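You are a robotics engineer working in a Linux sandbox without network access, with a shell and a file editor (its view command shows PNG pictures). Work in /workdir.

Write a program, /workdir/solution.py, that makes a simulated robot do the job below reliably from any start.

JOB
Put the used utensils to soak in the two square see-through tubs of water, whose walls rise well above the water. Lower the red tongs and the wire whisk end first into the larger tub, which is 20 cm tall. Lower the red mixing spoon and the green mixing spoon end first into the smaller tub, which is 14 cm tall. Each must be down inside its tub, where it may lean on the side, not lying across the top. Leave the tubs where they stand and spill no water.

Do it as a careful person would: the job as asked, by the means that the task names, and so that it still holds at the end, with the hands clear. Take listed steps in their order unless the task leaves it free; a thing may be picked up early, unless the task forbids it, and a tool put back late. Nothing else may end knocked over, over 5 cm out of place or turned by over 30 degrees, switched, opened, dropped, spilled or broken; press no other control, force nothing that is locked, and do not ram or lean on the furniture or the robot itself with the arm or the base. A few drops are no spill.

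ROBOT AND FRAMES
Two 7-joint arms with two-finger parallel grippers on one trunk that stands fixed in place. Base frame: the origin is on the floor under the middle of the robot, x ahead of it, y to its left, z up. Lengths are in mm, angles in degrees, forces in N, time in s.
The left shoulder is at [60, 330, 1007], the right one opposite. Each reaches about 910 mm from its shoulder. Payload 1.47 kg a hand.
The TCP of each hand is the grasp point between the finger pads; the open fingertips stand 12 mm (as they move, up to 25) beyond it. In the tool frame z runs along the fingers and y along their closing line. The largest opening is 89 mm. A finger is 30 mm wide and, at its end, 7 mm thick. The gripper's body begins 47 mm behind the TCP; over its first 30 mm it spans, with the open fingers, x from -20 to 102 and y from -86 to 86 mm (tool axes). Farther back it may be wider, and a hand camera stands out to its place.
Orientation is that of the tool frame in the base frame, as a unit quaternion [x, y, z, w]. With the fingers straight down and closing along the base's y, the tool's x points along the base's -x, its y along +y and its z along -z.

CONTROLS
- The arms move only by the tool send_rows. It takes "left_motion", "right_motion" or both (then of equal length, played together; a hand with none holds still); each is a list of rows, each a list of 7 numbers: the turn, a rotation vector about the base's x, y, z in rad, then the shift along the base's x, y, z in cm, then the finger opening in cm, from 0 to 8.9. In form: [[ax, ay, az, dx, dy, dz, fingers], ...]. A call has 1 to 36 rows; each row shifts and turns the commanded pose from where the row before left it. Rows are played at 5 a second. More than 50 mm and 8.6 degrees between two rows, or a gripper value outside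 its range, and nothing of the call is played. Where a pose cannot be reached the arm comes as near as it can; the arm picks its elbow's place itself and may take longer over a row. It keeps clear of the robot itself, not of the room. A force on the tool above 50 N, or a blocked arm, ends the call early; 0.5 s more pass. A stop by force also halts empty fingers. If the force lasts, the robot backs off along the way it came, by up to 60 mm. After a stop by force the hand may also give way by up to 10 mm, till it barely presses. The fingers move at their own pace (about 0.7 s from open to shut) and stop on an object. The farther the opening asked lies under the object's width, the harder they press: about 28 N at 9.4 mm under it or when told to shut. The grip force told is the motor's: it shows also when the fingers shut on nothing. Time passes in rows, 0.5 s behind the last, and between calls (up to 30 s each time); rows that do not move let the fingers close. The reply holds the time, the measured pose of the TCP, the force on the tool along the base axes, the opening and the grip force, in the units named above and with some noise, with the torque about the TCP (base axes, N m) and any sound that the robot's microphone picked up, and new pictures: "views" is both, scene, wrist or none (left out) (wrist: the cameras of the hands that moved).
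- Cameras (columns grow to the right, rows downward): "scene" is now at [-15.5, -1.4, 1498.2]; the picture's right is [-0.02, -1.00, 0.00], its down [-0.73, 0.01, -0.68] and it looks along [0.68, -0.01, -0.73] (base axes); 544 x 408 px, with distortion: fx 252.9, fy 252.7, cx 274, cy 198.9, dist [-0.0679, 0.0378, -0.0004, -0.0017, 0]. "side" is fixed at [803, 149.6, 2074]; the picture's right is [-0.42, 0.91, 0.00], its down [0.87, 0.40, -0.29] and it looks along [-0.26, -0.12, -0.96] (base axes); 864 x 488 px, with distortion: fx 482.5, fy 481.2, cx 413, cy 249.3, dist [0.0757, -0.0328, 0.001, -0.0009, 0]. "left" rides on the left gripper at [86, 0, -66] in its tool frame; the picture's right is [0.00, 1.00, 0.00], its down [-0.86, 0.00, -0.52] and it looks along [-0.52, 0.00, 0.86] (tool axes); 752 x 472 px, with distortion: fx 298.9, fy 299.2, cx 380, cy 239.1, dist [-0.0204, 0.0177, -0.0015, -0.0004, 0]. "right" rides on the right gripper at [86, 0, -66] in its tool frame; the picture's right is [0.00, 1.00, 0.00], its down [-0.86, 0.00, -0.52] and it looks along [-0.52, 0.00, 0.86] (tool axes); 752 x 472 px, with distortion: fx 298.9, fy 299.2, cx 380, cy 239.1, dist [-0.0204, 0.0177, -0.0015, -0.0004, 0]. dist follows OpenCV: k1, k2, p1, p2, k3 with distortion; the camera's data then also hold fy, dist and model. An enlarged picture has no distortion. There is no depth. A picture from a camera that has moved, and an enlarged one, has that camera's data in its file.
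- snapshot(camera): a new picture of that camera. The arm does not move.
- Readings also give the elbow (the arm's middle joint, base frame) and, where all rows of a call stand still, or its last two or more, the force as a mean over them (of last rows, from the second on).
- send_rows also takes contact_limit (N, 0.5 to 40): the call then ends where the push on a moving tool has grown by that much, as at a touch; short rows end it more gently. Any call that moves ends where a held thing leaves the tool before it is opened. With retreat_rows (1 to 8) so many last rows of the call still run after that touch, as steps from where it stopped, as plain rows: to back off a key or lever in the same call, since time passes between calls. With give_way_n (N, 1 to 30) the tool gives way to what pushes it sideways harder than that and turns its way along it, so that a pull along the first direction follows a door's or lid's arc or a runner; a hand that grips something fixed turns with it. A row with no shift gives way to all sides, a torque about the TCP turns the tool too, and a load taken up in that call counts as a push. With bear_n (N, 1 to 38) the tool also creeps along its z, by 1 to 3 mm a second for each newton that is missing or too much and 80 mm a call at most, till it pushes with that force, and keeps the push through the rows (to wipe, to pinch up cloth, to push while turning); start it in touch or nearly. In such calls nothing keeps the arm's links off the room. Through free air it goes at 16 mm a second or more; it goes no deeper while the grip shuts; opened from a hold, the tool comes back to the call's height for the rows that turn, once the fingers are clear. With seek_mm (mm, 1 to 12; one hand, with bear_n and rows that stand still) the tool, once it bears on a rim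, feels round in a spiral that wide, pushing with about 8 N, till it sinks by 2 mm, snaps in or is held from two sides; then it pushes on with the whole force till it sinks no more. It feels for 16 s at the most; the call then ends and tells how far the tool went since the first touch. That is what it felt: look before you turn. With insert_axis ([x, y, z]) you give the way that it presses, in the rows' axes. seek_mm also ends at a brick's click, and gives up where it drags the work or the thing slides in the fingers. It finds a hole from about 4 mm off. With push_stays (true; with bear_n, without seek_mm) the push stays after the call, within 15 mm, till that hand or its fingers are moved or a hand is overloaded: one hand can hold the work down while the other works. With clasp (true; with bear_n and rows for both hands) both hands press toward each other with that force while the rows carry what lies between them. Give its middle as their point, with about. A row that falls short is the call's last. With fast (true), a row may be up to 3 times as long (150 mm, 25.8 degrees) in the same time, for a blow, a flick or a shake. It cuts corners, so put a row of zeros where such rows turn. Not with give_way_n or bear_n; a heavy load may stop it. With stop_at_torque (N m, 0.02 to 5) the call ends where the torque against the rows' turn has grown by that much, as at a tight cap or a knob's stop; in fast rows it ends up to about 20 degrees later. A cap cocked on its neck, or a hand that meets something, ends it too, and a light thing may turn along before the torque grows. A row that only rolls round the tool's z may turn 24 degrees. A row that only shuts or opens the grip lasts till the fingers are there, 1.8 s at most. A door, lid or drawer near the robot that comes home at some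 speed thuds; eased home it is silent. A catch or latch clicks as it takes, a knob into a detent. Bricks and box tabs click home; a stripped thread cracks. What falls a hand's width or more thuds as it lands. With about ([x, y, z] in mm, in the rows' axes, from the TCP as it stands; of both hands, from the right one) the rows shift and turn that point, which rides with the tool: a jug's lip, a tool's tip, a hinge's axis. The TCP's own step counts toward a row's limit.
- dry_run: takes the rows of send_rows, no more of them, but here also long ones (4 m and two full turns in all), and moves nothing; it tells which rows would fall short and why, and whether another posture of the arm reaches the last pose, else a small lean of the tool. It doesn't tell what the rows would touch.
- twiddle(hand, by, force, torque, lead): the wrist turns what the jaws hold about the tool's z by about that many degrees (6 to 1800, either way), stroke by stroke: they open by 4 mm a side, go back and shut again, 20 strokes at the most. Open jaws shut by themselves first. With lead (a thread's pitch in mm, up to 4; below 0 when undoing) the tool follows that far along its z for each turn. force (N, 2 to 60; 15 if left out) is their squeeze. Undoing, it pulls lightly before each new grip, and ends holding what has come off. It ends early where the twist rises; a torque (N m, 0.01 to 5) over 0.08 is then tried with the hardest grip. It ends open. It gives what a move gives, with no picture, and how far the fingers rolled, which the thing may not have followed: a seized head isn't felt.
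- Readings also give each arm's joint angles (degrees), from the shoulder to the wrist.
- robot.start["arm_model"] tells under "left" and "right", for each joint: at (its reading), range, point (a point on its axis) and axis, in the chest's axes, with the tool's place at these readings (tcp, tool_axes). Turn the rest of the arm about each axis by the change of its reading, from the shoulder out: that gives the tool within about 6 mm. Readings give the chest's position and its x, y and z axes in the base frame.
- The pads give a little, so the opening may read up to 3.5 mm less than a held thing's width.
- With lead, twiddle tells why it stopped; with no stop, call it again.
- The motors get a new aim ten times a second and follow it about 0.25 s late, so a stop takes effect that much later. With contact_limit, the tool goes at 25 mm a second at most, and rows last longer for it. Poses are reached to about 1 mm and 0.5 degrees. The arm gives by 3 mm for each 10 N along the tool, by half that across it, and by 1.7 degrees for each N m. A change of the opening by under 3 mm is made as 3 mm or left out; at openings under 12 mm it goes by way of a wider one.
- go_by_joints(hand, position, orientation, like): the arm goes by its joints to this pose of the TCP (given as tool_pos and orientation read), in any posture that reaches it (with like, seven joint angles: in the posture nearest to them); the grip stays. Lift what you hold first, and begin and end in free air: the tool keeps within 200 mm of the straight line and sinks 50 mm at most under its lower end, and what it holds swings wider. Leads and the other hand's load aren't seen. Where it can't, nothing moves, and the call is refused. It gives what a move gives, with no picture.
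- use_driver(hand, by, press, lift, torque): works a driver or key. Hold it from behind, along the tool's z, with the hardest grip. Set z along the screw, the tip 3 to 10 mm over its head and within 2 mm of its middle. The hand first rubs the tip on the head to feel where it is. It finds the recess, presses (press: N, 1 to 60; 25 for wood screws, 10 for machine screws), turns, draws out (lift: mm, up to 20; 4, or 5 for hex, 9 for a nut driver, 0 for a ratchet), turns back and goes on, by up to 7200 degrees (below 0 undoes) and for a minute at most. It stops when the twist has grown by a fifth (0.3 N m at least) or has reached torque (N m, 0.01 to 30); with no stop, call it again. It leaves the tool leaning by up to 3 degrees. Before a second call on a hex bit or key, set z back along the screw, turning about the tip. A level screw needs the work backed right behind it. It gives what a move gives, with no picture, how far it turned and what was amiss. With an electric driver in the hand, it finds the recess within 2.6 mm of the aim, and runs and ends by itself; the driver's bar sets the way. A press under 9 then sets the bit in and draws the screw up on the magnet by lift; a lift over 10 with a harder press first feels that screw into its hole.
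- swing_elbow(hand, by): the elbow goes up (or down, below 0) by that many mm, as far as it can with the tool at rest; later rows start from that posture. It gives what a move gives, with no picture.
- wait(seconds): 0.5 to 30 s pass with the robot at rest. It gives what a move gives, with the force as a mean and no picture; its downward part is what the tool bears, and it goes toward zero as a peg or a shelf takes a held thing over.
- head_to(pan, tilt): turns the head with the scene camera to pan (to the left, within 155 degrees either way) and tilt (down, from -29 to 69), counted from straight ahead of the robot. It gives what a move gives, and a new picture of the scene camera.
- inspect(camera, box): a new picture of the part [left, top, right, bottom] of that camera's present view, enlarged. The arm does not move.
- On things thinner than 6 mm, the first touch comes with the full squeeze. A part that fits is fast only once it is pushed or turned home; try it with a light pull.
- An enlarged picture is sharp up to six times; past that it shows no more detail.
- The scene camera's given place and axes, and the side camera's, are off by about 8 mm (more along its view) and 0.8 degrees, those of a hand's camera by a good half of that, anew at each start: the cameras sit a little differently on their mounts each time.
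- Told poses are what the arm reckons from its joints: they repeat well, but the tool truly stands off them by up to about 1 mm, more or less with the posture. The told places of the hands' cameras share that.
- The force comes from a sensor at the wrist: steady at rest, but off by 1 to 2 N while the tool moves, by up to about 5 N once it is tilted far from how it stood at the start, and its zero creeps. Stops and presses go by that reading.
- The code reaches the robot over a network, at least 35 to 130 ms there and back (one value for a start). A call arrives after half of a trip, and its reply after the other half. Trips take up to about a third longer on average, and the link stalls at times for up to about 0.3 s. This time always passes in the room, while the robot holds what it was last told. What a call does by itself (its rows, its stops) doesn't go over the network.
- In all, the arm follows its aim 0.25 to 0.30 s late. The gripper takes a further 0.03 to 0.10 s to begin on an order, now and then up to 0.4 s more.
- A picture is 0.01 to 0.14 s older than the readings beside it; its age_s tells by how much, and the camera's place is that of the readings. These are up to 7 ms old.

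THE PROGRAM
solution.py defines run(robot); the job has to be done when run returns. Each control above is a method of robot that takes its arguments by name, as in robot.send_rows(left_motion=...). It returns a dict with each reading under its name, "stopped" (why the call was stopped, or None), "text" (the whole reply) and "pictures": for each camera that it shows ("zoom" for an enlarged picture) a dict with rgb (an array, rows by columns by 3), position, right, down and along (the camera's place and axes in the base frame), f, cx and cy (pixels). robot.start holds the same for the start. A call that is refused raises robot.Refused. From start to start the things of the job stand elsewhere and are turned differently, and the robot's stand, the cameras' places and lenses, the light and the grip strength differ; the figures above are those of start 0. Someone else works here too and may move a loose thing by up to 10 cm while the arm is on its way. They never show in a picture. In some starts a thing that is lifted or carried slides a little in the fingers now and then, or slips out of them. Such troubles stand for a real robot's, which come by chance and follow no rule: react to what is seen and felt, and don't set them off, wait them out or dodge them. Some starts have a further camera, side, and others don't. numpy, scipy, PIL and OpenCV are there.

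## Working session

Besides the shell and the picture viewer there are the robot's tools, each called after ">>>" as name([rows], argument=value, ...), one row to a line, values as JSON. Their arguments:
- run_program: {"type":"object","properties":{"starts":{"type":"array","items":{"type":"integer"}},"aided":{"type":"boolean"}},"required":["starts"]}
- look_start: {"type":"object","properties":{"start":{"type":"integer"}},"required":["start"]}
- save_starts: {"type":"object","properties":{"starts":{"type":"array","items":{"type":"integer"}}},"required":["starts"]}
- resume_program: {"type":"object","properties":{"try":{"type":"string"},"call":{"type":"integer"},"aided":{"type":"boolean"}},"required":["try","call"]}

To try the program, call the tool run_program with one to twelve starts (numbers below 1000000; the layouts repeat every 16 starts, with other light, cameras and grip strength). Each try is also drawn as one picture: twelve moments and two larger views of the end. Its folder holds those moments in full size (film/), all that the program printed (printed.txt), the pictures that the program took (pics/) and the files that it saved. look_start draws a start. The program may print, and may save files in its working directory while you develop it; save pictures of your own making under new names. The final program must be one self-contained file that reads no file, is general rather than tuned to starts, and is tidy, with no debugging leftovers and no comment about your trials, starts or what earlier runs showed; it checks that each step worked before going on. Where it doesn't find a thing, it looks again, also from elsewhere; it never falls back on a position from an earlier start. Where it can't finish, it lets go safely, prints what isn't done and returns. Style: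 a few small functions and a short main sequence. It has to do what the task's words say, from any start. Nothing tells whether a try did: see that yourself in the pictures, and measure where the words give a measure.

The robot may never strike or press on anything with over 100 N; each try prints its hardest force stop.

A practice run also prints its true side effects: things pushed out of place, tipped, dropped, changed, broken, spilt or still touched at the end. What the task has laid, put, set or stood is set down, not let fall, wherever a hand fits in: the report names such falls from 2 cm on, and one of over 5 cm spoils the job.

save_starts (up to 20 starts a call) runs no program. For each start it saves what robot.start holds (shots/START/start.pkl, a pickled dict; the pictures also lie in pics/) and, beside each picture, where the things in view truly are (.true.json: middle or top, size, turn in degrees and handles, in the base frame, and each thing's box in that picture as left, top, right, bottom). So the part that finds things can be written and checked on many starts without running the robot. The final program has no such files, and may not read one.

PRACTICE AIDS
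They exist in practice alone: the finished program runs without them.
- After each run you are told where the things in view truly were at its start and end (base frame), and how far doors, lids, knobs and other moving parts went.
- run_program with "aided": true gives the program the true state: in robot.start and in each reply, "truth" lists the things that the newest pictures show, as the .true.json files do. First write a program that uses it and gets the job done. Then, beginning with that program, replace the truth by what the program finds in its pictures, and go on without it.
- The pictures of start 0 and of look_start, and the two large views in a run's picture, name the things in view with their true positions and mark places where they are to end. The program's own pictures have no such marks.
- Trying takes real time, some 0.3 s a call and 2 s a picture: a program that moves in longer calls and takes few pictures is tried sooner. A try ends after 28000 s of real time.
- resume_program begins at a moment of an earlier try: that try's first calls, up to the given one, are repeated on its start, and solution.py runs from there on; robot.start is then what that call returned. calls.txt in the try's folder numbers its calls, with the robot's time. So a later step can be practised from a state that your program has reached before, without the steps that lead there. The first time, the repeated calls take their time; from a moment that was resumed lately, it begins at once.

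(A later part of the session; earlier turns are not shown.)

```bash
cd /workdir && ls && ls src src_v1 runs && cat src/a_geo.py src/b_vis.py
```

```text
aid.py
base.py
camu.py
collect1.py
data.py
harness.py
inhand.py
kin.py
kp.py
layouts.json
lib.py
mk.py
mont.py
my
pics
runs
shots
solution.py
src
src_v1
start0
t1.py
t2.py
t3.py
t4.py
t5.py
tr.py
x1.py
x2.py
x3.py
runs:
002_start0
003_start0
004_start16
004_start17
004_start18
004_start19
004_start20
004_start21
004_start22
004_start23
005_start24
005_start25
005_start26
005_start27
005_start28
005_start29
005_start30
005_start31
006_start0
007_start0
007_start34
007_start35
007_start38
007_start41
007_start44
007_start46
007_start47
008_start38
008_start47

src:
a_geo.py
b_vis.py
c_arm.py
d_plan.py
e_move.py

src_v1:
a_geo.py
b_vis.py
c_arm.py
d_plan.py
e_move.py
"""Stand four utensils, working end down, in two tubs of water.

Poses are 4x4 matrices in the base frame, lengths are in mm. A utensil's frame lies under the
end of its handle with x toward the working end; a tub's frame lies under its middle.
"""
from collections import namedtuple

import cv2
import numpy as np
from scipy.optimize import least_squares, minimize
from scipy.spatial import ConvexHull, cKDTree
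from scipy.spatial.transform import Rotation

RANDOM = np.random.default_rng(0)


class Trouble(Exception):
    """A step did not work."""


# ---------------------------------------------------------------- geometry

def pose(at=(0, 0, 0), axes=np.eye(3)):
    """Poses from places and rotation matrices, singly or in arrays."""
    at, axes = np.asarray(at, float), np.asarray(axes, float)
    out = np.zeros(np.broadcast_shapes(at.shape[:-1], axes.shape[:-2]) + (4, 4))
    out[..., :3, :3], out[..., :3, 3], out[..., 3, 3] = axes, at, 1
    return out


def shift(x=0, y=0, z=0):
    return pose(np.stack(np.broadcast_arrays(x, y, z), -1))


def spin(vectors):
    """Poses turned by rotation vectors."""
    matrices = Rotation.from_rotvec(np.reshape(vectors, (-1, 3))).as_matrix()
    return pose(axes=matrices.reshape(np.shape(vectors) + (3,)))


def turn(axis, degrees):
    """Poses turned about the axis 'x', 'y' or 'z'."""
    return spin(np.radians(degrees)[..., None] * np.eye(3)["xyz".index(axis)])


def twist(start, end):
    """The rotation vectors that turn the start poses into the end poses."""
    return Rotation.from_matrix(end[..., :3, :3] @ start[..., :3, :3].swapaxes(-1, -2)).as_rotvec()


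def blend(start, end, count):
    """Paths (paths, count, 4, 4) of even steps from the start poses to the end poses."""
    part = np.linspace(0, 1, count + 1)[1:, None]
    path = spin(part * twist(start, end)[:, None]) @ start[..., None, :, :]
    path[..., :3, 3] = start[..., None, :3, 3] + part * (end - start)[:, None, :3, 3]
    return path


def carry(frame, points):
    """Points (..., n, 3) given in a frame (..., 4, 4), in the frame's parent."""
    return points @ frame[..., :3, :3].swapaxes(-1, -2) + frame[..., None, :3, 3]


def placed(frame, balls):
    """Balls (x, y, z, radius) given in a frame, in the frame's parent."""
    centres = carry(frame, balls[..., :3])
    return np.concatenate([centres, np.broadcast_to(balls[..., 3:], centres.shape[:-1] + (1,))], -1)


def bottom(balls):
    return (balls[..., 2] - balls[..., 3]).min(-1)


def norm(vectors):
    return np.linalg.norm(vectors, axis=-1)


def unit(vectors):
    return vectors / norm(vectors)[..., None]


def grid(*values):
    """All combinations of the values, one array for each list given."""
    return [axis.ravel() for axis in np.meshgrid(*values, indexing="ij")]


def chain(*nodes, step=12):
    """Balls strung along a line through the nodes."""
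    nodes = np.array(nodes, float)
    run = np.r_[0, np.cumsum(norm(np.diff(nodes[:, :3], axis=0)))]
    places = np.linspace(0, run[-1], int(run[-1] / step) + 2)
    return np.stack([np.interp(places, run, column) for column in nodes.T], 1)


def square_distance(xy, half, corner=30):
    """Signed distance from the outline of a square with round corners."""
    over = np.abs(xy) - np.asarray(half - corner)[..., None]
    return norm(over.clip(0)) + over.max(-1).clip(None, 0) - corner


# ---------------------------------------------------------------- the things

# weight is in N; balance, and the range for the grip, are measured from the handle's end.
Utensil = namedtuple("Utensil", "tub cue length weight balance grip strokes")
# foot, rim and water are half widths; level is the water's depth.
Tub = namedtuple("Tub", "height foot rim water level")

TONGS = [[(7, 0, 22, 7), (18, 0, 22, 8)],
         [(38, -8, 15, 3.5), (275, -33, 15, 3.5)], [(38, 8, 15, 3.5), (275, 33, 15, 3.5)]]
WHISK = [[(11, 0, 12, 11.5), (116, 0, 19, 8.5)], [(130, 0, 20, 6), (240, 0, 28, 31), (266, 0, 29, 27)]]
SPOON = [[(9, 0, 4, 11.5), (130, 0, 14, 6.5), (184, 0, 11, 5.5)],
         [(198, 0, 11, 16), (220, 0, 11, 26), (243, 0, 11, 17)]]
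UTENSILS = {"tongs": Utensil("large tub", "red", 278, 1.5, 140, (44, 80), TONGS),
            "whisk": Utensil("large tub", "wire", 293, 1.3, 195, (38, 70), WHISK),
            "red spoon": Utensil("small tub", "red", 260, 0.9, 125, (58, 100), SPOON),
            "green spoon": Utensil("small tub", "green", 260, 0.9, 125, (58, 100), SPOON)}
TUBS = {"large tub": Tub(200, 76, 85, 75, 55), "small tub": Tub(140, 66, 75, 66, 45)}


def balls_of(name, step=12):
    return np.vstack([chain(*stroke, step=step) for stroke in UTENSILS[name].strokes])


def spine(name, along):
    """Frames on a utensil's centre line, so far from the handle's end."""
    balls = balls_of(name)
    balls = balls[balls[:, 0].argsort()]
    return shift(along, 0, np.interp(along, balls[:, 0], balls[:, 2]))


def head_of(name):
    """The frame in the middle of a utensil's working end."""
    return spine(name, UTENSILS[name].length - 25)


# ---------------------------------------------------------------- seeing

def project(picture, points):
    """Pixel coordinates of points in the base frame."""
    seen = (points - picture["position"]) @ np.array([picture[k] for k in ("right", "down", "along")]).T
    x, y = np.moveaxis((seen[..., :2] / seen[..., 2:].clip(1)).clip(-3, 3), -1, 0)
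    k1, k2, p1, p2, _ = picture.get("dist", np.zeros(5))
    r2 = x * x + y * y
    radial = 1 + k1 * r2 + k2 * r2 * r2
    u = x * radial + 2 * p1 * x * y + p2 * (r2 + 2 * x * x)
    v = y * radial + 2 * p2 * x * y + p1 * (r2 + 2 * y * y)
    return u * picture["f"] + picture["cx"], v * picture.get("fy", picture["f"]) + picture["cy"]


def blur(image, sigma):
    return cv2.GaussianBlur(image, (0, 0), sigma)


def ramp(value, low, high):
    return np.clip((value - low) / (high - low), 0, 1)


def cues(picture):
    """Maps from 0 to 1 of what looks red, green, like wire and like water."""
    if "cues" not in picture:
        rgb = picture["rgb"].astype(np.float32)
        r, g, b = np.moveaxis(np.log(blur(rgb, 0.7) + 8), -1, 0)
        middle = np.s_[len(r) // 6:len(r) * 3 // 5, r.shape[1] // 4:r.shape[1] * 3 // 4]
        red, green, blue = (tint - np.median(tint[middle])
                            for tint in (r - np.maximum(g, b), g - np.maximum(r, b), (g + b) / 2 - r))
        red, green = ramp(red, 0.45, 0.9), ramp(green, 0.25, 0.55)
        grey = np.log(rgb.mean(2) + 15)
        fine = blur(np.abs(blur(grey, 0.7) - blur(grey, 2)), 1)
        coloured = cv2.dilate(np.maximum(red, green), np.ones((7, 7), np.uint8))
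        glare = cv2.dilate(ramp(rgb.max(2), 225, 245), np.ones((7, 7), np.uint8))
        picture["cues"] = {
            "red": red, "green": green,
            "wire": ramp(fine - np.median(fine[middle]), 0.012, 0.045) * (1 - coloured),
            "water": ramp(blur(blue, 1), 0.03, 0.085) * (1 - np.maximum(coloured, glare))}
    return picture["cues"]


def outline_distance(name, xy):
    """Signed distance from a thing's outline as seen from above, and its height there."""
    if name in TUBS:
        return square_distance(xy, TUBS[name].water, 26), np.full(len(xy), TUBS[name].level)
    balls = balls_of(name, step=3)
    gaps = np.linalg.norm(xy[:, None] - balls[:, :2], axis=2) - balls[:, 3]
    return gaps.min(1), balls[gaps.argmin(1), 2]


def template(name, spacing, band):
    """Points on and around a thing, with weights that average to 1 on it and to -1 around it."""
    xy = np.stack(grid(np.arange(-110, 320, spacing), np.arange(-110, 110, spacing)), 1) + spacing / 2
    gap, height = outline_distance(name, xy)
    inside, around = (gap < 0) & (gap > -2 * band), (gap > 1.5) & (gap < 1.5 + band)
    weights = inside / inside.sum() - around / around.sum()
    return np.c_[xy, height][weights != 0], weights[weights != 0]


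def sample(image, picture, points):
    u, v = (np.atleast_2d(c).astype(np.float32) for c in project(picture, points))
    return cv2.remap(image, u, v, cv2.INTER_LINEAR)


def cue_of(name, picture):
    return cues(picture)["water" if name in TUBS else UTENSILS[name].cue]


def search(name, picture, table, cell=4, avoid=()):
    """The best (x, y, yaw) for a thing in a picture taken from above, not near places to avoid."""
    points, weights = template(name, 2, 14)
    middle = np.r_[points[:, :2].mean(0), 0]
    span = np.arange(-600, 601, cell)
    x, y = np.meshgrid(picture["position"][0] + span, picture["position"][1] + span, indexing="ij")
    view = sample(cue_of(name, picture), picture, np.dstack([x, y, 0 * x + table + points[:, 2].mean()]))
    barred = sum(np.hypot(x - place[0], y - place[1]) < 130 for place in avoid)
    best = (-np.inf,)
    for yaw in np.arange(0, 90 if name in TUBS else 360, 4):
        cells = np.rint(carry(turn("z", yaw), points - middle)[:, :2] / cell).astype(int) + 180 // cell
        kernel = np.zeros((360 // cell + 1,) * 2, np.float32)
        np.add.at(kernel, tuple(cells.T), weights)
        scores = cv2.filter2D(view, -1, kernel, borderType=cv2.BORDER_CONSTANT) - barred
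        i = scores.argmax()
        origin = carry(turn("z", yaw), -middle[None])[0, :2] + (x.flat[i], y.flat[i])
        best = max(best, (scores.flat[i], *origin, yaw))
    return np.array(best[1:])


def polish(score, start, steps):
    """The values near the start where the score is highest, and that score."""
    simplex = start + np.vstack([np.zeros(len(steps)), np.diag(steps)])
    fit = minimize(lambda values: -score(values), start, method="Nelder-Mead",
                   options={"initial_simplex": simplex, "xatol": 0.1, "fatol": 1e-4})
    return fit.x, -fit.fun


def locate(name, picture, table, avoid=()):
    """The pose of a thing on the table, and how well it matches the picture, from 0 to 1."""
    image = cue_of(name, picture)
    points, weights = template(name, 2, 8)

    def frame(values):
        return shift(values[0], values[1], table) @ turn("z", values[2])

    values, score = polish(lambda v: sample(image, picture, carry(frame(v), points))[0] @ weights,
                           search(name, picture, table, avoid=avoid), [4, 4, 2])
    return frame(values), score
```

```bash
cd /workdir && cat src/c_arm.py src/d_plan.py src/e_move.py
```

```text
# ---------------------------------------------------------------- the robot's shape and the room

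JOINT_LOW = np.radians([-110, -65, -75, 30, -160, -50, -170])
JOINT_HIGH = np.radians([110, 95, 75, 152, 160, 142, 170])
PARKED = np.radians([-56, 6, 0, 90, 80, 127, -104])
CAMERA = shift(86, 0, -66) @ turn("y", -31.2) @ turn("z", 90)
OPEN, AJAR = 89, 54
FINGER_BALLS = 12


def fingertips(opening):
    """The outer corners of the fingertips in the tool frame; they swing forward as they close."""
    beyond = np.sqrt(55 ** 2 - (opening / 2 - 9) ** 2) - 30
    return np.stack(grid((-15, 15), (-opening / 2 - 7, opening / 2 + 7), (beyond,)), 1)


def hand_balls(opening):
    """Balls that cover the hand in its tool frame, those of the fingers first."""
    tip, half = fingertips(opening)[0, 2], opening / 2
    fingers = [(x, side * (half + r - 2), tip - back, r)
               for side in (-1, 1) for x in (-9, 9) for back, r in ((6, 6), (22, 8), (42, 10))]
    knuckles = [(0, side * y, z, 20) for side in (-1, 1)
                for y, z in ((half + 18, tip - 64), (38 + 0.33 * opening, -72), (48, -92))]
    body = [(0, y, z, r) for y in (-18, 18) for z, r in ((-70, 24), (-95, 38), (-130, 42))]
    camera = [(86, y, -66, 22) for y in (-12, 12)] + [(70, 0, -95, 16), (52, 0, -120, 16)]
    return np.array(fingers + knuckles + body + camera + [(0, 0, -175, 52)], float)


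class Kinematics:
    """Forward and inverse kinematics of one arm, for many postures at once."""

    def __init__(self, start, side):
        model = start["arm_model"][side]
        chest = pose(start["chest position"], np.transpose(start["chest axes"]))
        self.zero = np.radians(model["at"])
        self.axes = unit(np.array(model["axis"]) @ chest[:3, :3].T)
        self.points = carry(chest, np.array(model["point"]))
        tool_axes = Rotation.from_matrix(np.transpose(model["tool_axes"])).as_matrix()
        self.tool = chest @ pose(model["tcp"], tool_axes)

    def bearing(self, places):
        """The directions from the shoulder to places, in radians about the vertical."""
        away = places - self.points[0]
        return np.arctan2(away[..., 1], away[..., 0])

    def forward(self, joints):
        """Tool poses, and a point on each joint's axis and its direction."""
        frame, points, axes = np.tile(np.eye(4), (len(joints), 1, 1)), [], []
        for point, axis, angle in zip(self.points, self.axes, (joints - self.zero).T):
            points.append(frame[:, :3, :3] @ point + frame[:, :3, 3])
            axes.append(frame[:, :3, :3] @ axis)
            swing = Rotation.from_rotvec(angle[:, None] * axis).as_matrix()
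            frame = frame @ pose(point - swing @ point, swing)
        return frame @ self.tool, np.stack(points, 1), np.stack(axes, 1)

    def nearer(self, joints, goals, ease):
        """One step of the joints toward tool poses, eased away from their ends; and the miss before it."""
        tool, points, axes = self.forward(joints)
        miss = np.c_[(goals - tool)[:, :3, 3] / 300, twist(tool, goals)][..., None]
        jacobian = np.dstack([np.cross(axes, tool[:, None, :3, 3] - points) / 300, axes]).swapaxes(1, 2)
        away = -ease * (0.25 * off_middle(joints) ** 9 + 0.05 * joints * np.eye(7)[2])[..., None]
        square = jacobian @ jacobian.swapaxes(1, 2) + 1e-3 * np.eye(6)
        step = (jacobian.swapaxes(1, 2) @ np.linalg.solve(square, miss - jacobian @ away) + away)[..., 0]
        return joints + step / (np.abs(step).max(1, keepdims=True) / 0.4).clip(1), norm(miss[..., 0])

    def inverse(self, goals, joints=None):
        """Postures for tool poses, near the given ones or else easy ones, and whether they reach."""
        if joints is None:
            joints = np.tile(np.radians([0, 5, 0, 80, 0, 70, 0]), (len(goals), 1))
            joints[:, 0] = self.bearing(goals[:, :3, 3] - 150 * goals[:, :3, 2]) * self.axes[0, 2]
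            for count in range(34):
                joints, _ = self.nearer(joints, goals, ease=1)
                roll = (joints[:, 6] + np.pi) % (2 * np.pi) - np.pi
                joints = joints.clip(JOINT_LOW, JOINT_HIGH)
                joints[:, 6] = roll if count < 20 else joints[:, 6]
        for _ in range(7):
            joints, miss = self.nearer(joints, goals, ease=0)
            joints = joints.clip(JOINT_LOW, JOINT_HIGH)
        return joints, miss < 0.004

    def links(self, joints):
        """Tool poses, and balls that cover the upper arm, the forearm and the wrist."""
        tool, points, axes = self.forward(joints)
        shoulder, elbow, wrist = points[:, 1], points[:, 3], points[:, 4]
        heel = wrist + axes[:, 4] * ((elbow - wrist) * axes[:, 4]).sum(1, keepdims=True)
        centres = [(shoulder + elbow) / 2, elbow, *np.linspace(heel, wrist, 6),
                   tool[:, :3, 3] - 225 * tool[:, :3, 2]]
        radii = np.broadcast_to(np.c_[[90, 100, 90, 80, 65, 62, 65, 72, 55]], (len(joints), 9, 1))
        return tool, np.dstack([np.stack(centres, 1), radii])


def off_middle(joints):
    """How far joints are from the middle of their range, from -1 to 1."""
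    return (2 * joints - JOINT_HIGH - JOINT_LOW) / (JOINT_HIGH - JOINT_LOW)


class World:
    """What is known of the table and the things on it."""

    def __init__(self):
        self.table, self.edges, self.poses = 0, None, {}
        self.solids = {"mast": chain((-20, 0, 750, 80), (-20, 0, 1560, 90), step=60)}

    def set_table(self, height):
        self.poses = {name: shift(z=height - self.table) @ frame for name, frame in self.poses.items()}
        self.table = height

    def outline_table(self):
        """The table reaches at least as far as the things that lie on it."""
        spots = [carry(self.poses[name], spine(name, np.array([50, 210]))[:, :3, 3]) for name in UTENSILS]
        spots += [carry(self.poses[name], np.stack(grid((-55, 55), (-55, 55), (0,)), 1)) for name in TUBS]
        self.edges = ConvexHull(np.vstack(spots)[:, :2]).equations

    def overhang(self, places):
        return (places[..., :2] @ self.edges[:, :2].T + self.edges[:, 2]).max(-1)

    def room(self, balls, but=()):
        """The free room around each ball, with some things left out; the table does not count."""
        solids = {name: placed(frame, balls_of(name) + (0, 0, 0, 4))
                  for name, frame in self.poses.items() if name in UTENSILS} | self.solids
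        others = np.vstack([solid for name, solid in solids.items() if name not in but])
        reach, nearest = cKDTree(others[:, :3]).query(balls[..., :3], k=2)
        room = (reach - others[nearest, 3]).min(-1)
        for name in TUBS.keys() & self.poses.keys():
            tub, local = TUBS[name], carry(np.linalg.inv(self.poses[name]), balls[..., :3])
            half = np.interp(local[..., 2], (0, tub.height), (tub.foot, tub.rim))
            wall = square_distance(local[..., :2], half - 2)
            room = np.minimum(room, np.hypot(wall, (local[..., 2] - tub.height).clip(0)) - 2)
        return room - balls[..., 3]

    def hand_room(self, tools, opening, but):
        """The least free room around the hand at each tool pose; the fingers may touch the table."""
        balls = placed(tools, hand_balls(opening))
        return np.minimum(self.room(balls, but).min(-1), bottom(balls[..., FINGER_BALLS:, :]) - self.table)


# ---------------------------------------------------------------- planning

HOVER, OVER_RIM = 120, 35
Plan = namedtuple("Plan", "cost arm opening hold joints path stand")
NO_PLAN = Plan(np.inf, *[None] * 6)


def cramped(room, wish, least):
    """A cost for having less room than wished for; endless under the least that will do."""
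    return np.where(room < least, np.inf, ((wish - room).clip(0) / (wish - least)) ** 2)


def draw(costs, count):
    """Indices drawn at random, the cheap ones most often."""
    if not np.isfinite(costs).any():
        raise Trouble("there is no way to do it")
    odds = np.exp(costs.min() - costs)
    return RANDOM.choice(len(costs), count, p=odds / odds.sum())


def sweep(arm, joints, paths, opening, name):
    """Follow paths of tool poses from postures: the last postures, and the costs of the worst steps."""
    joints, worst = np.broadcast_to(joints, (len(paths), 7)).copy(), np.zeros(len(paths))
    for tools in paths.swapaxes(0, 1):
        live = np.isfinite(worst)
        if live.any():
            moved, reached = arm.inverse(tools[live], joints[live])
            cost = (off_middle(moved) ** 12).sum(1) + (np.abs(moved - joints[live]).max(1) / 0.7) ** 4
            cost += cramped(arm.rooms(moved, opening, name), 28, 9)
            joints[live], worst[live] = moved, np.where(reached, np.maximum(worst[live], cost), np.inf)
    return joints, worst


def grasps(name, places, tilts):
    """Tool poses in the utensil's frame that pinch it just over the table, and their costs."""
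    along, tilt, roll, flip = grid(places, tilts, (-10, 0, 10) if name == "tongs" else (0,), (0, 180))
    tools = spine(name, along) @ turn("x", roll) @ turn("y", 180 - tilt) @ turn("z", flip)
    back = (carry(tools, fingertips(24))[..., 2].min(1) - 1) / tools[:, 2, 2]
    lever = UTENSILS[name].weight * (along - UTENSILS[name].balance)
    cost = (np.where(tilt < 0, tilt / 12, (tilt - 15) / 45)) ** 2 + (roll / 12) ** 2 + (lever / 200) ** 2
    return tools @ shift(z=-back), cost


def picks(arm, name, tools, opening):
    """Postures at grasping tool poses and over them, and the costs of picking there."""
    low, reached = arm.inverse(tools)
    high, cost = sweep(arm, low, shift(z=np.linspace(0, HOVER, 4)) @ tools[:, None], opening, name)
    return low, high, np.where(reached, cost, np.inf)


def leanings(name, inset, rolls):
    """Poses in its tub's frame of a utensil that stands on the floor and passes so far from the rim."""
    tub = TUBS[UTENSILS[name].tub]
    x, y, side, roll = grid(*[np.linspace(-1, 1, 7) * (tub.foot - inset - 6)] * 2,
                            np.radians(np.arange(0, 360, 15)), rolls)
    way = np.c_[np.cos(side), np.sin(side)]
    rim = way * (tub.rim - inset) / np.abs(way).max(1, keepdims=True) ** 0.75
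    down = unit(np.c_[x - rim[:, 0], y - rim[:, 1], np.full(len(x), 25 - tub.height)])
    across = unit(np.cross(down, np.c_[way, 0 * x]))
    frames = pose(np.c_[x, y, 0 * x], np.dstack([down, across, np.cross(down, across)]))
    frames = frames @ turn("x", roll) @ np.linalg.inv(head_of(name))
    frames = frames[((down[:, :2] * way).sum(1) < -0.15) & (np.abs(down[:, 0] * way[:, 1] - down[:, 1] * way[:, 0]) < 0.25)]
    return shift(z=4 - bottom(placed(frames, balls_of(name)))) @ frames


def stands(world, name, count=2500):
    """Poses in which a utensil can be lowered into its tub and let go, and their costs."""
    tub_name, balls = UTENSILS[name].tub, balls_of(name, 18)
    frames = leanings(name, 28, np.arange(0, 360, 20))
    frames = frames[RANDOM.choice(len(frames), count, replace=False)]
    sweeps = placed(shift(z=np.linspace(0, TUBS[tub_name].height, 6)) @ frames[:, None], balls)
    sweeps = placed(world.poses[tub_name], sweeps)
    cost = cramped(world.room(sweeps, UTENSILS).min((1, 2)), 22, 7)
    cost += cramped(world.room(sweeps, [name]).min((1, 2)), 12, -10)
    return world.poses[tub_name] @ frames, cost


def release_costs(arm, name, frames, holds):
    """The costs of letting go at these poses: the hand's room, and the weight that twists the grip."""
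    tools, utensil = frames @ holds, UTENSILS[name]
    lever = carry(frames, spine(name, utensil.balance)[None, :3, 3])[:, 0] - tools[:, :3, 3]
    torque = utensil.weight * np.cross(lever, tools[:, :3, 1])[:, 2]
    room = arm.world.hand_room(tools, AJAR, [name, arm.side])
    return cramped(room, 28, 10) + (torque / 70) ** 4 + cramped(-tools[:, 2, 2], 0.3, 0)


def lowerings(name, frames, holds):
    """Tool paths from over the rim down to these poses of the utensil, and away again."""
    tools = frames @ holds
    over, back = shift(z=TUBS[UTENSILS[name].tub].height + OVER_RIM) @ tools, tools @ shift(z=-70)
    return np.concatenate([over[:, None], blend(over, tools, 4), blend(tools, back, 2),
                           blend(back, shift(z=60) @ back, 1)], 1)


def raisings(arm, name, frames):
    """Paths of a utensil: tipped up on its working end, lifted, and carried to over these poses.

    While it lies flat the table bears its working end, so that it does not swing in the fingers.
    """
    world, head, count = arm.world, head_of(name), len(frames)
    start = world.poses[name] @ head
    end = shift(z=TUBS[UTENSILS[name].tub].height + OVER_RIM) @ frames @ head
    swing = arm.bearing(start[:3, 3]) - arm.bearing(end[:, :3, 3])
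    swing = np.degrees(swing) * RANDOM.uniform(0, 1.5, count) + RANDOM.normal(0, 25, count)
    rising = blend(start, pose(start[:3, 3], (turn("z", swing) @ end)[:, :3, :3]), 10)
    sunk = world.table - bottom(placed(rising @ np.linalg.inv(head), balls_of(name)))
    rising = shift(z=sunk.clip(0) + np.linspace(1, 10, 10)) @ rising
    high = shift(z=RANDOM.choice([0, 0, 50, 100], count)) @ end
    lifted = shift(z=high[:, 2, 3] - rising[:, -1, 2, 3]) @ rising[:, -1]
    path = [rising, blend(rising[:, -1], lifted, 3), blend(lifted, high, 6), end[:, None]]
    return np.concatenate(path, 1) @ np.linalg.inv(head)


def load_costs(world, name, paths):
    """The costs of the room that a carried utensil has along its paths."""
    balls = balls_of(name, 20)
    at_first = world.room(placed(world.poses[name], balls), [name]).min()
    room = world.room(placed(paths, balls), [name]).min(2)
    return cramped(room, 30, min(8, at_first - 3)).mean(1) * 2


def plan_soak(arm, name):
    """The cheapest way found for an arm to take a utensil from the table to its tub."""
    holds, costs = grasps(name, np.linspace(*UTENSILS[name].grip, 5), np.arange(-15, 46, 5))
    low, high, pick_costs = picks(arm, name, arm.world.poses[name] @ holds, AJAR)
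    costs += pick_costs
    frames, stand_costs = stands(arm.world, name)
    hold, stand = draw(costs, 6000), draw(stand_costs, 6000)
    costs = costs[hold] + stand_costs[stand] + release_costs(arm, name, frames[stand], holds[hold])
    tried = np.unique(draw(costs / 2, 1500))
    ends = lowerings(name, frames[stand[tried]], holds[hold[tried]])
    reached = arm.inverse(ends[:, 0])[1] & arm.inverse(ends[:, 4])[1]
    tried = tried[draw(np.where(reached, costs[tried] / 2, np.inf), 700)]
    hold, frames, costs = hold[tried], frames[stand[tried]], costs[tried]
    paths = raisings(arm, name, frames)
    costs += load_costs(arm.world, name, paths)
    paths = paths @ holds[hold, None]
    over, carry_costs = sweep(arm, low[hold], paths, AJAR, name)
    costs += carry_costs + sweep(arm, over, lowerings(name, frames, holds[hold]), AJAR, name)[1]
    best = costs.argmin()
    return Plan(costs[best], arm, AJAR, holds[hold[best]], high[hold[best]], paths[best], frames[best])


def best_plan(planner, arms, name):
    plans = [NO_PLAN]
    for arm in arms:
        try:
            plans.append(planner(arm, name))
        except Trouble:
            continue
    return min(plans, key=lambda plan: plan.cost)


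# ---------------------------------------------------------------- moving

class Arm(Kinematics):
    """One arm with its hand: its readings and its moves."""

    def __init__(self, robot, side, world):
        super().__init__(robot.start, side)
        self.robot, self.side, self.world = robot, side, world
        self.reading, self.opening = dict(robot.start), OPEN
        self.note_place()

    def read(self, name):
        return np.array(self.reading[f"{self.side}_{name}"], float)

    @property
    def at(self):
        return pose(self.read("tool_pos"), Rotation.from_quat(self.read("orientation")).as_matrix())

    @property
    def joints(self):
        return np.radians(self.read("joint angles"))

    def note_place(self):
        tool, links = self.links(self.joints[None])
        self.world.solids[self.side] = np.vstack([links[0], placed(tool[0], hand_balls(OPEN))])

    def rooms(self, joints, opening, name=None):
        """The least free room around the arm and the hand in each posture, one utensil left out."""
        tool, links = self.links(joints)
        but = [name, self.side]
        hand = placed(tool, hand_balls(opening))[:, ::2, None]
        own = norm(hand[..., :3] - links[:, None, :5, :3]) - hand[..., 3] - links[:, None, :5, 3]
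        return np.min([self.world.hand_room(tool, opening, but), self.world.room(links, but).min(1),
                       bottom(links[:, 1:]) - self.world.table, own.min((1, 2)) + 20], 0)
```

```bash
cd /workdir && cat src_v1/e_move.py; cat mk.py harness.py aid.py t3.py t5.py x3.py
```

```text
# ---------------------------------------------------------------- moving

class Arm(Kinematics):
    """One arm with its hand: readings, moves and what it holds."""

    def __init__(self, robot, side, world):
        super().__init__(robot.start, side)
        self.robot, self.side, self.world = robot, side, world
        self.reading, self.opening = dict(robot.start), OPEN
        self.held, self.hold = None, None

    def call(self, control, **arguments):
        try:
            reply = getattr(self.robot, control)(**arguments)
        except self.robot.Refused as refusal:
            raise Trouble(f"{control} was refused: {refusal}") from refusal
        self.reading.update(reply)
        return reply

    def read(self, name):
        return np.array(self.reading[f"{self.side}_{name}"], float)

    @property
    def at(self):
        return pose(self.read("tool_pos"), Rotation.from_quat(self.read("orientation")).as_matrix())

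    @property
    def joints(self):
        return np.radians(self.read("joint angles"))

    def line(self, goal, step=30, **options):
        """Move the tool straight to a pose; tells what stopped it early, if anything."""
        twist = Rotation.from_matrix(goal[:3, :3] @ self.at[:3, :3].T).as_rotvec()
        way = (goal - self.at)[:3, 3]
        count = min(int(max(np.linalg.norm(way) / step, np.linalg.norm(twist) / 0.08)) + 1, 36)
        row = [*(twist / count).tolist(), *(way / count / 10).tolist(), self.opening / 10]
        return self.call("send_rows", **{f"{self.side}_motion": [row] * count}, **options)["stopped"]

    def fingers(self, opening):
        """Drive the fingers to an opening; tells the width at which they end."""
        self.opening = float(opening)
        self.call("send_rows", **{f"{self.side}_motion": [[0] * 6 + [self.opening / 10]] * 3})
        return float(self.read("gripper_width"))

    def rooms(self, joints):
        """The least free room around the arm, the hand and its load in each posture."""
        tool, links = self.links(joints)
        balls = hand_balls(self.opening)
        if self.held:
            balls = np.vstack([balls, placed(np.linalg.inv(self.hold), balls_of(self.held, 25))])
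        balls = placed(tool, balls)
        front = np.delete(balls, len(hand_balls(0)) - np.arange(1, 3), 1)[:, :, None]
        own = np.linalg.norm(front[..., :3] - links[:, None, :5, :3], axis=3) - front[..., 3] - links[:, None, :5, 3]
        return np.min([self.world.room(balls, self.held).min(1), self.world.link_room(links) + 20, own.min((1, 2)) + 30,
                       (balls[..., 2] - balls[..., 3]).min(1) - self.world.table], 0)

    def route(self, goal):
        """Postures that lead to the goal posture through free air."""
        ends = np.array([self.joints, goal])
        least = min(20, self.rooms(ends).min() - 4)
        for count, spread in ((1, 0), (80, 0.3), (250, 0.6)):
            parts = np.array([[0.3], [0.7]])
            vias = ends[0] + parts * (goal - ends[0]) + spread * RANDOM.normal(size=(count, 1, 7))
            vias = (vias + spread / 2 * RANDOM.normal(size=vias.shape)).clip(JOINT_LOW, JOINT_HIGH)
            nodes = np.concatenate([np.tile(ends[0], (count, 1, 1)), vias, np.tile(goal, (count, 1, 1))], 1)
            legs = np.diff(nodes, axis=1)
            steps = nodes[:, :3, None] + np.linspace(0.05, 0.95, 10)[:, None] * legs[:, :, None]
            tight = cramped(self.rooms(steps.reshape(-1, 7)), 70, least).reshape(count, -1).mean(1)
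            cost = 6 * tight + np.linalg.norm(legs, axis=2).sum(1) / 3
            if tight[cost.argmin()] < 0.15 or spread > 0.5 and np.isfinite(cost.min()):
                return nodes[cost.argmin(), 1:] if spread else ends[1:]
        raise Trouble(f"no free way for the {self.side} arm")

    def travel(self, goal):
        """Go to a posture by the joints, in pieces short enough to keep to the route."""
        for node in self.route(goal):
            count = int(np.abs(node - self.joints).max() / 1.2) + 1
            for joints in np.linspace(self.joints, node, count + 1)[1:]:
                tool = self.forward(joints[None])[0][0]
                stopped = self.call("go_by_joints", hand=self.side, position=tool[:3, 3].tolist(),
                                    orientation=Rotation.from_matrix(tool[:3, :3]).as_quat().tolist(),
                                    like=np.degrees(joints).tolist())["stopped"]
                if stopped:
                    raise Trouble(f"the {self.side} arm was stopped: {stopped}")

    def park(self):
        """Go aside, out of the other arm's way and the head camera's view."""
        self.travel(np.radians([-56, 6, 0, 90, 80, 127, -104]))


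import sys,json
parts=[open(f'src/{n}.py').read() for n in sys.argv[2].split(',')] if len(sys.argv)>2 else None
import glob
src=''.join(parts or [open(f).read() for f in sorted(glob.glob('src/*.py'))])
x=sys.argv[1]
if x=='final': open('solution.py','w').write(src.rstrip()+'\n')
else: open('solution.py','w').write(src+'\n'+open('harness.py').read()+open('aid.py').read()+'LAY='+open('layouts.json').read()+'\n'+open(x).read())
import pickle as _pk, json as _js
DEBUG={}
class Spy:
    def __init__(s,robot):
        s._r=robot; s.start=robot.start; s.Refused=robot.Refused; s.log=[]; s.f=open('dbg.txt','w'); global SPY; SPY=s
    def __getattr__(s,n):
        def f(**k):
            try: rep=getattr(s._r,n)(**k)
            except s._r.Refused as e:
                s.say('REFUSED',n,str(e)[:300]); raise
            r={a:b for a,b in rep.items() if a!='pictures'}; s.log.append((n,k,r,list(rep.get('pictures',{}))))
            h=k.get('hand') or ('left' if 'left_motion' in k else 'right' if 'right_motion' in k else None)
            t=f'#{len(s.log)} {n} '
            if h and h+'_tool_pos' in rep:
                t+=f"{h} t={rep['time']} p={rep[h+'_tool_pos']} F={rep[h+'_force']} T={rep[h+'_wrist_torque']} w={rep[h+'_gripper_width']}/{rep[h+'_finger_force']} q={np.round(rep[h+'_joint angles']).astype(int).tolist()}"
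                if 'like' in k: t+=f" dq={np.abs(np.array(k['like'])-rep[h+'_joint angles']).max():.0f}"
            else: t+=str({a:b for a,b in k.items()})[:100]
            if rep.get('stopped'): t+=' STOP '+str(rep['stopped'])
            for a in rep:
                if 'sound' in a or 'heard' in a: t+=f' {a}={rep[a]}'
            s.say(t); return rep
        return f
    def say(s,*a): print(*a,file=s.f,flush=True)
    def save(s): _pk.dump(s.log,open('log.pkl','wb'))
def say(*a): SPY.say('   ',*a)
def tpose(l,name):
    k=name.split()[0]; x,y,a=l[k]; M=shift(x,y,860)@turn('z',a)
    if name in TUBS: return M
    if name=='tongs': return M@shift(-147,-13,0)
    return M@shift(-UTENSILS[name].length/2)
def which(start):
    best=(1e9,)
    for k,l in LAY.items():
        P=np.array([v[:2] for v in l.values()]); e=0
        for t in start['truth']:
            if t['name'] in('tongs','whisk','mixing spoon'): e+=np.linalg.norm(P-t['centre'][:2],axis=1).min()
        best=min(best,(e,k))
    return LAY[best[1]]
CEN={'tongs':(147,0,15),'whisk':(146,0,28),'red spoon':(130,0,9),'green spoon':(130,0,9)}
def centre_of(name,F): return carry(F,np.array([CEN[name]],float))[0]
def find(rep,name,near):
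    c=[t for t in rep.get('truth',[]) if t['name']==('mixing spoon' if 'spoon' in name else 'clear tub' if 'tub' in name else name)]
    if name in TUBS: c=[t for t in c if t['size'][2]==TUBS[name].height]
    return min(c,key=lambda t:np.linalg.norm(t['centre']-near)) if c else None
import json,pickle,time,sys,glob
exec(''.join(open(f).read() for f in sorted(glob.glob('src/*.py'))))
np.set_printoptions(suppress=True,precision=0,linewidth=200)
LAY=json.load(open('layouts.json')); exec(open('aid.py').read())
st=pickle.load(open('shots/0/start.pkl','rb'))
for h in('left','right'): st[h+'_joint angles']=np.degrees(PARKED)
class R: start=st
def describe(G):
    z=G[:3,2]; c=G[:3,3]+z*20
    return 's%3.0f t%3.0f r%3.0f %s'%(c[0],np.degrees(np.arcsin(z[0])),np.degrees(np.arctan2(z[1],-z[2])),'back ' if G[0,0]<0 else 'front')
def setup(s):
    l=LAY[str(s)]; w=World(); w.table=860; w.poses={n:tpose(l,n) for n in [*UTENSILS,*TUBS]}; w.outline_table()
    return w,[Arm(R,h,w) for h in('left','right')]
if __name__=='__main__':
  for s in map(int,sys.argv[1:]):
    w,arms=setup(s); out=f'{s:2d}'
    for i,name in enumerate(UTENSILS):
        t0=time.time(); p=best_plan(plan_soak,arms[i//2:i//2+1],name)
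        if not np.isfinite(p.cost): out+=' | NONE'+' '*39; w.poses.pop(name); continue
        F=p.stand; T=F@p.hold
        out+=' | %.1f %s l%2.0f p%2.0f %.0fs'%(p.cost,describe(p.hold),np.degrees(np.arccos(-F[2,0])),np.degrees(np.arcsin(-T[2,2])),time.time()-t0)
        w.poses[name]=F
    print(out,flush=True)
from t3 import *
def diag(arm,name):
    o=''
    holds, costs = grasps(name, np.linspace(*UTENSILS[name].grip, 5), np.arange(-15, 46, 5))
    T=arm.world.poses[name] @ holds
    low, high, pick_costs = picks(arm, name, T, AJAR); r=arm.inverse(T)[1]
    o+=f'reach {r.sum()} room {(arm.rooms(low,AJAR,name)>9)[r].sum()} picks {np.isfinite(pick_costs).sum()}'
    costs += pick_costs
    try:
        frames, stand_costs = stands(arm.world, name); o+=f' stands {np.isfinite(stand_costs).sum()}'
        hold, stand = draw(costs, 6000), draw(stand_costs, 6000); o+=' '+describe(holds[costs.argmin()])+' %.1f'%costs.min()
        costs = costs[hold] + stand_costs[stand] + release_costs(arm, name, frames[stand], holds[hold]); o+=f' rel {np.isfinite(costs).sum()}'
        tried = np.unique(draw(costs / 2, 1500))
        ends = lowerings(name, frames[stand[tried]], holds[hold[tried]])
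        reached = arm.inverse(ends[:, 0])[1] & arm.inverse(ends[:, 4])[1]; o+=f' reached {reached.sum()}/{len(tried)}'
        tried = tried[draw(np.where(reached, costs[tried] / 2, np.inf), 700)]
        hold, frames, costs = hold[tried], frames[stand[tried]], costs[tried]
        paths = raisings(arm, name, frames)
        lc=load_costs(arm.world, name, paths); o+=f' load {np.isfinite(lc).sum()} |'
        paths = paths @ holds[hold, None]
        for k in (3,6,10,13,19,20): o+=' %d'%np.isfinite(sweep(arm, low[hold], paths[:,:k], AJAR, name)[1]+lc).sum()
    except Trouble: pass
    return o
for a in sys.argv[1:]:
    s,i=map(int,a.split(':')); w,arms=setup(s)
    for j,name in enumerate(UTENSILS):
        if j==i: print(s,name,LAY[str(s)][name.split()[0]],diag(arms[i//2],name)); break
        p=best_plan(plan_soak,arms[j//2:j//2+1],name) if j//2==i//2 else NO_PLAN
        if np.isfinite(p.cost): w.poses[name]=p.stand
        else: w.poses.pop(name)
def inhand(a,rep=None):
    rep=rep or a.robot.snapshot(camera=a.side)
    F=a.at@np.linalg.inv(a.hold0); t=find(rep,a.held,centre_of(a.held,F))
    if t is None: return 'unseen'
    return 'tilt %d dz %.0f'%(t['tilt'],t['centre'][2]-centre_of(a.held,F)[2])
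def run(robot):
    np.set_printoptions(suppress=True,precision=2,linewidth=200)
    robot=Spy(robot); l=which(robot.start); w=World(860); w.poses={n:tpose(l,n) for n in [*UTENSILS,*TUBS]}
    arms={h:Arm(robot,h,w) for h in('left','right')}
    for a in arms.values(): a.park()
    for name,S in (('whisk',(105,85,65,45)),('tongs',(130,100,70)),('red spoon',(110,85,60))):
        a=arms['right' if 'spoon' in name else 'left']
        for s in S:
          for tilt in (0,45):
           try:
            handle=chain(*UTENSILS[name].strokes[-1 if name=='tongs' else 0]); h=np.interp(s,handle[:,0],handle[:,2])
            best=(np.inf,)
            for flip in(0,180):
                G=shift(s,0,h)@turn('y',180-tilt)@turn('z',flip)
                corners=np.stack(grid((-15,15),(-22,22),(fingertip(20),)),1); G=G@shift(z=-(carry(G,corners)[:,2].min()-1)/G[2,2])
                q,c=column(a,w,(w.poses[name]@G)[None],80); c=c[0]+(flip==0)*2
                if c<best[0] and w.hand_room((w.poses[name]@G)[None],60,name)[0]>3: best=(c,G,q[0],flip)
            if not np.isfinite(best[0]): say('RES',name,s,tilt,'unreachable'); continue
            _,G,q,flip=best; T=w.poses[name]@G
            a.fingers(60); a.travel(q); a.line(shift(z=40)@T); a.call('wait',seconds=3); f0,t0=a.read('force'),a.read('wrist_torque')
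            a.line(shift(z=10)@T); a.line(shift(z=-8)@T,step=2,contact_limit=3); a.line(shift(z=3.5)@a.at)
            wd=a.fingers(0); a.held=name; a.hold=a.hold0=np.linalg.inv(w.poses[name])@a.at; P=a.at
            a.line(shift(z=8)@P,step=2); a.line(shift(z=80)@P,step=6); a.call('wait',seconds=3); df,dt=a.read('force')-f0,a.read('wrist_torque')-t0
            r1=inhand(a)
            a.line(shift(z=50)@P,step=31); a.line(shift(z=80)@P,step=31); r2=inhand(a)
            say('RES',name,s,tilt,'flip',flip,'w',wd,'F',df[2].round(2),'tau %.3f'%(dt@w.poses[name][:3,1]),'tcp s %.0f'%a.hold[0,3],'|',r1,'|',r2)
            a.line(shift(z=1)@P,step=6); a.fingers(60); a.held=None; a.line(shift(z=80)@P,views='wrist')
            t=find(a.reading,name,centre_of(name,w.poses[name])); w.poses[name]=tpose({name.split()[0]:[*t['centre'][:2],t['yaw']]},name)
           except Trouble as e: say('RES trouble',e)
        a.park()
    robot.save()
```

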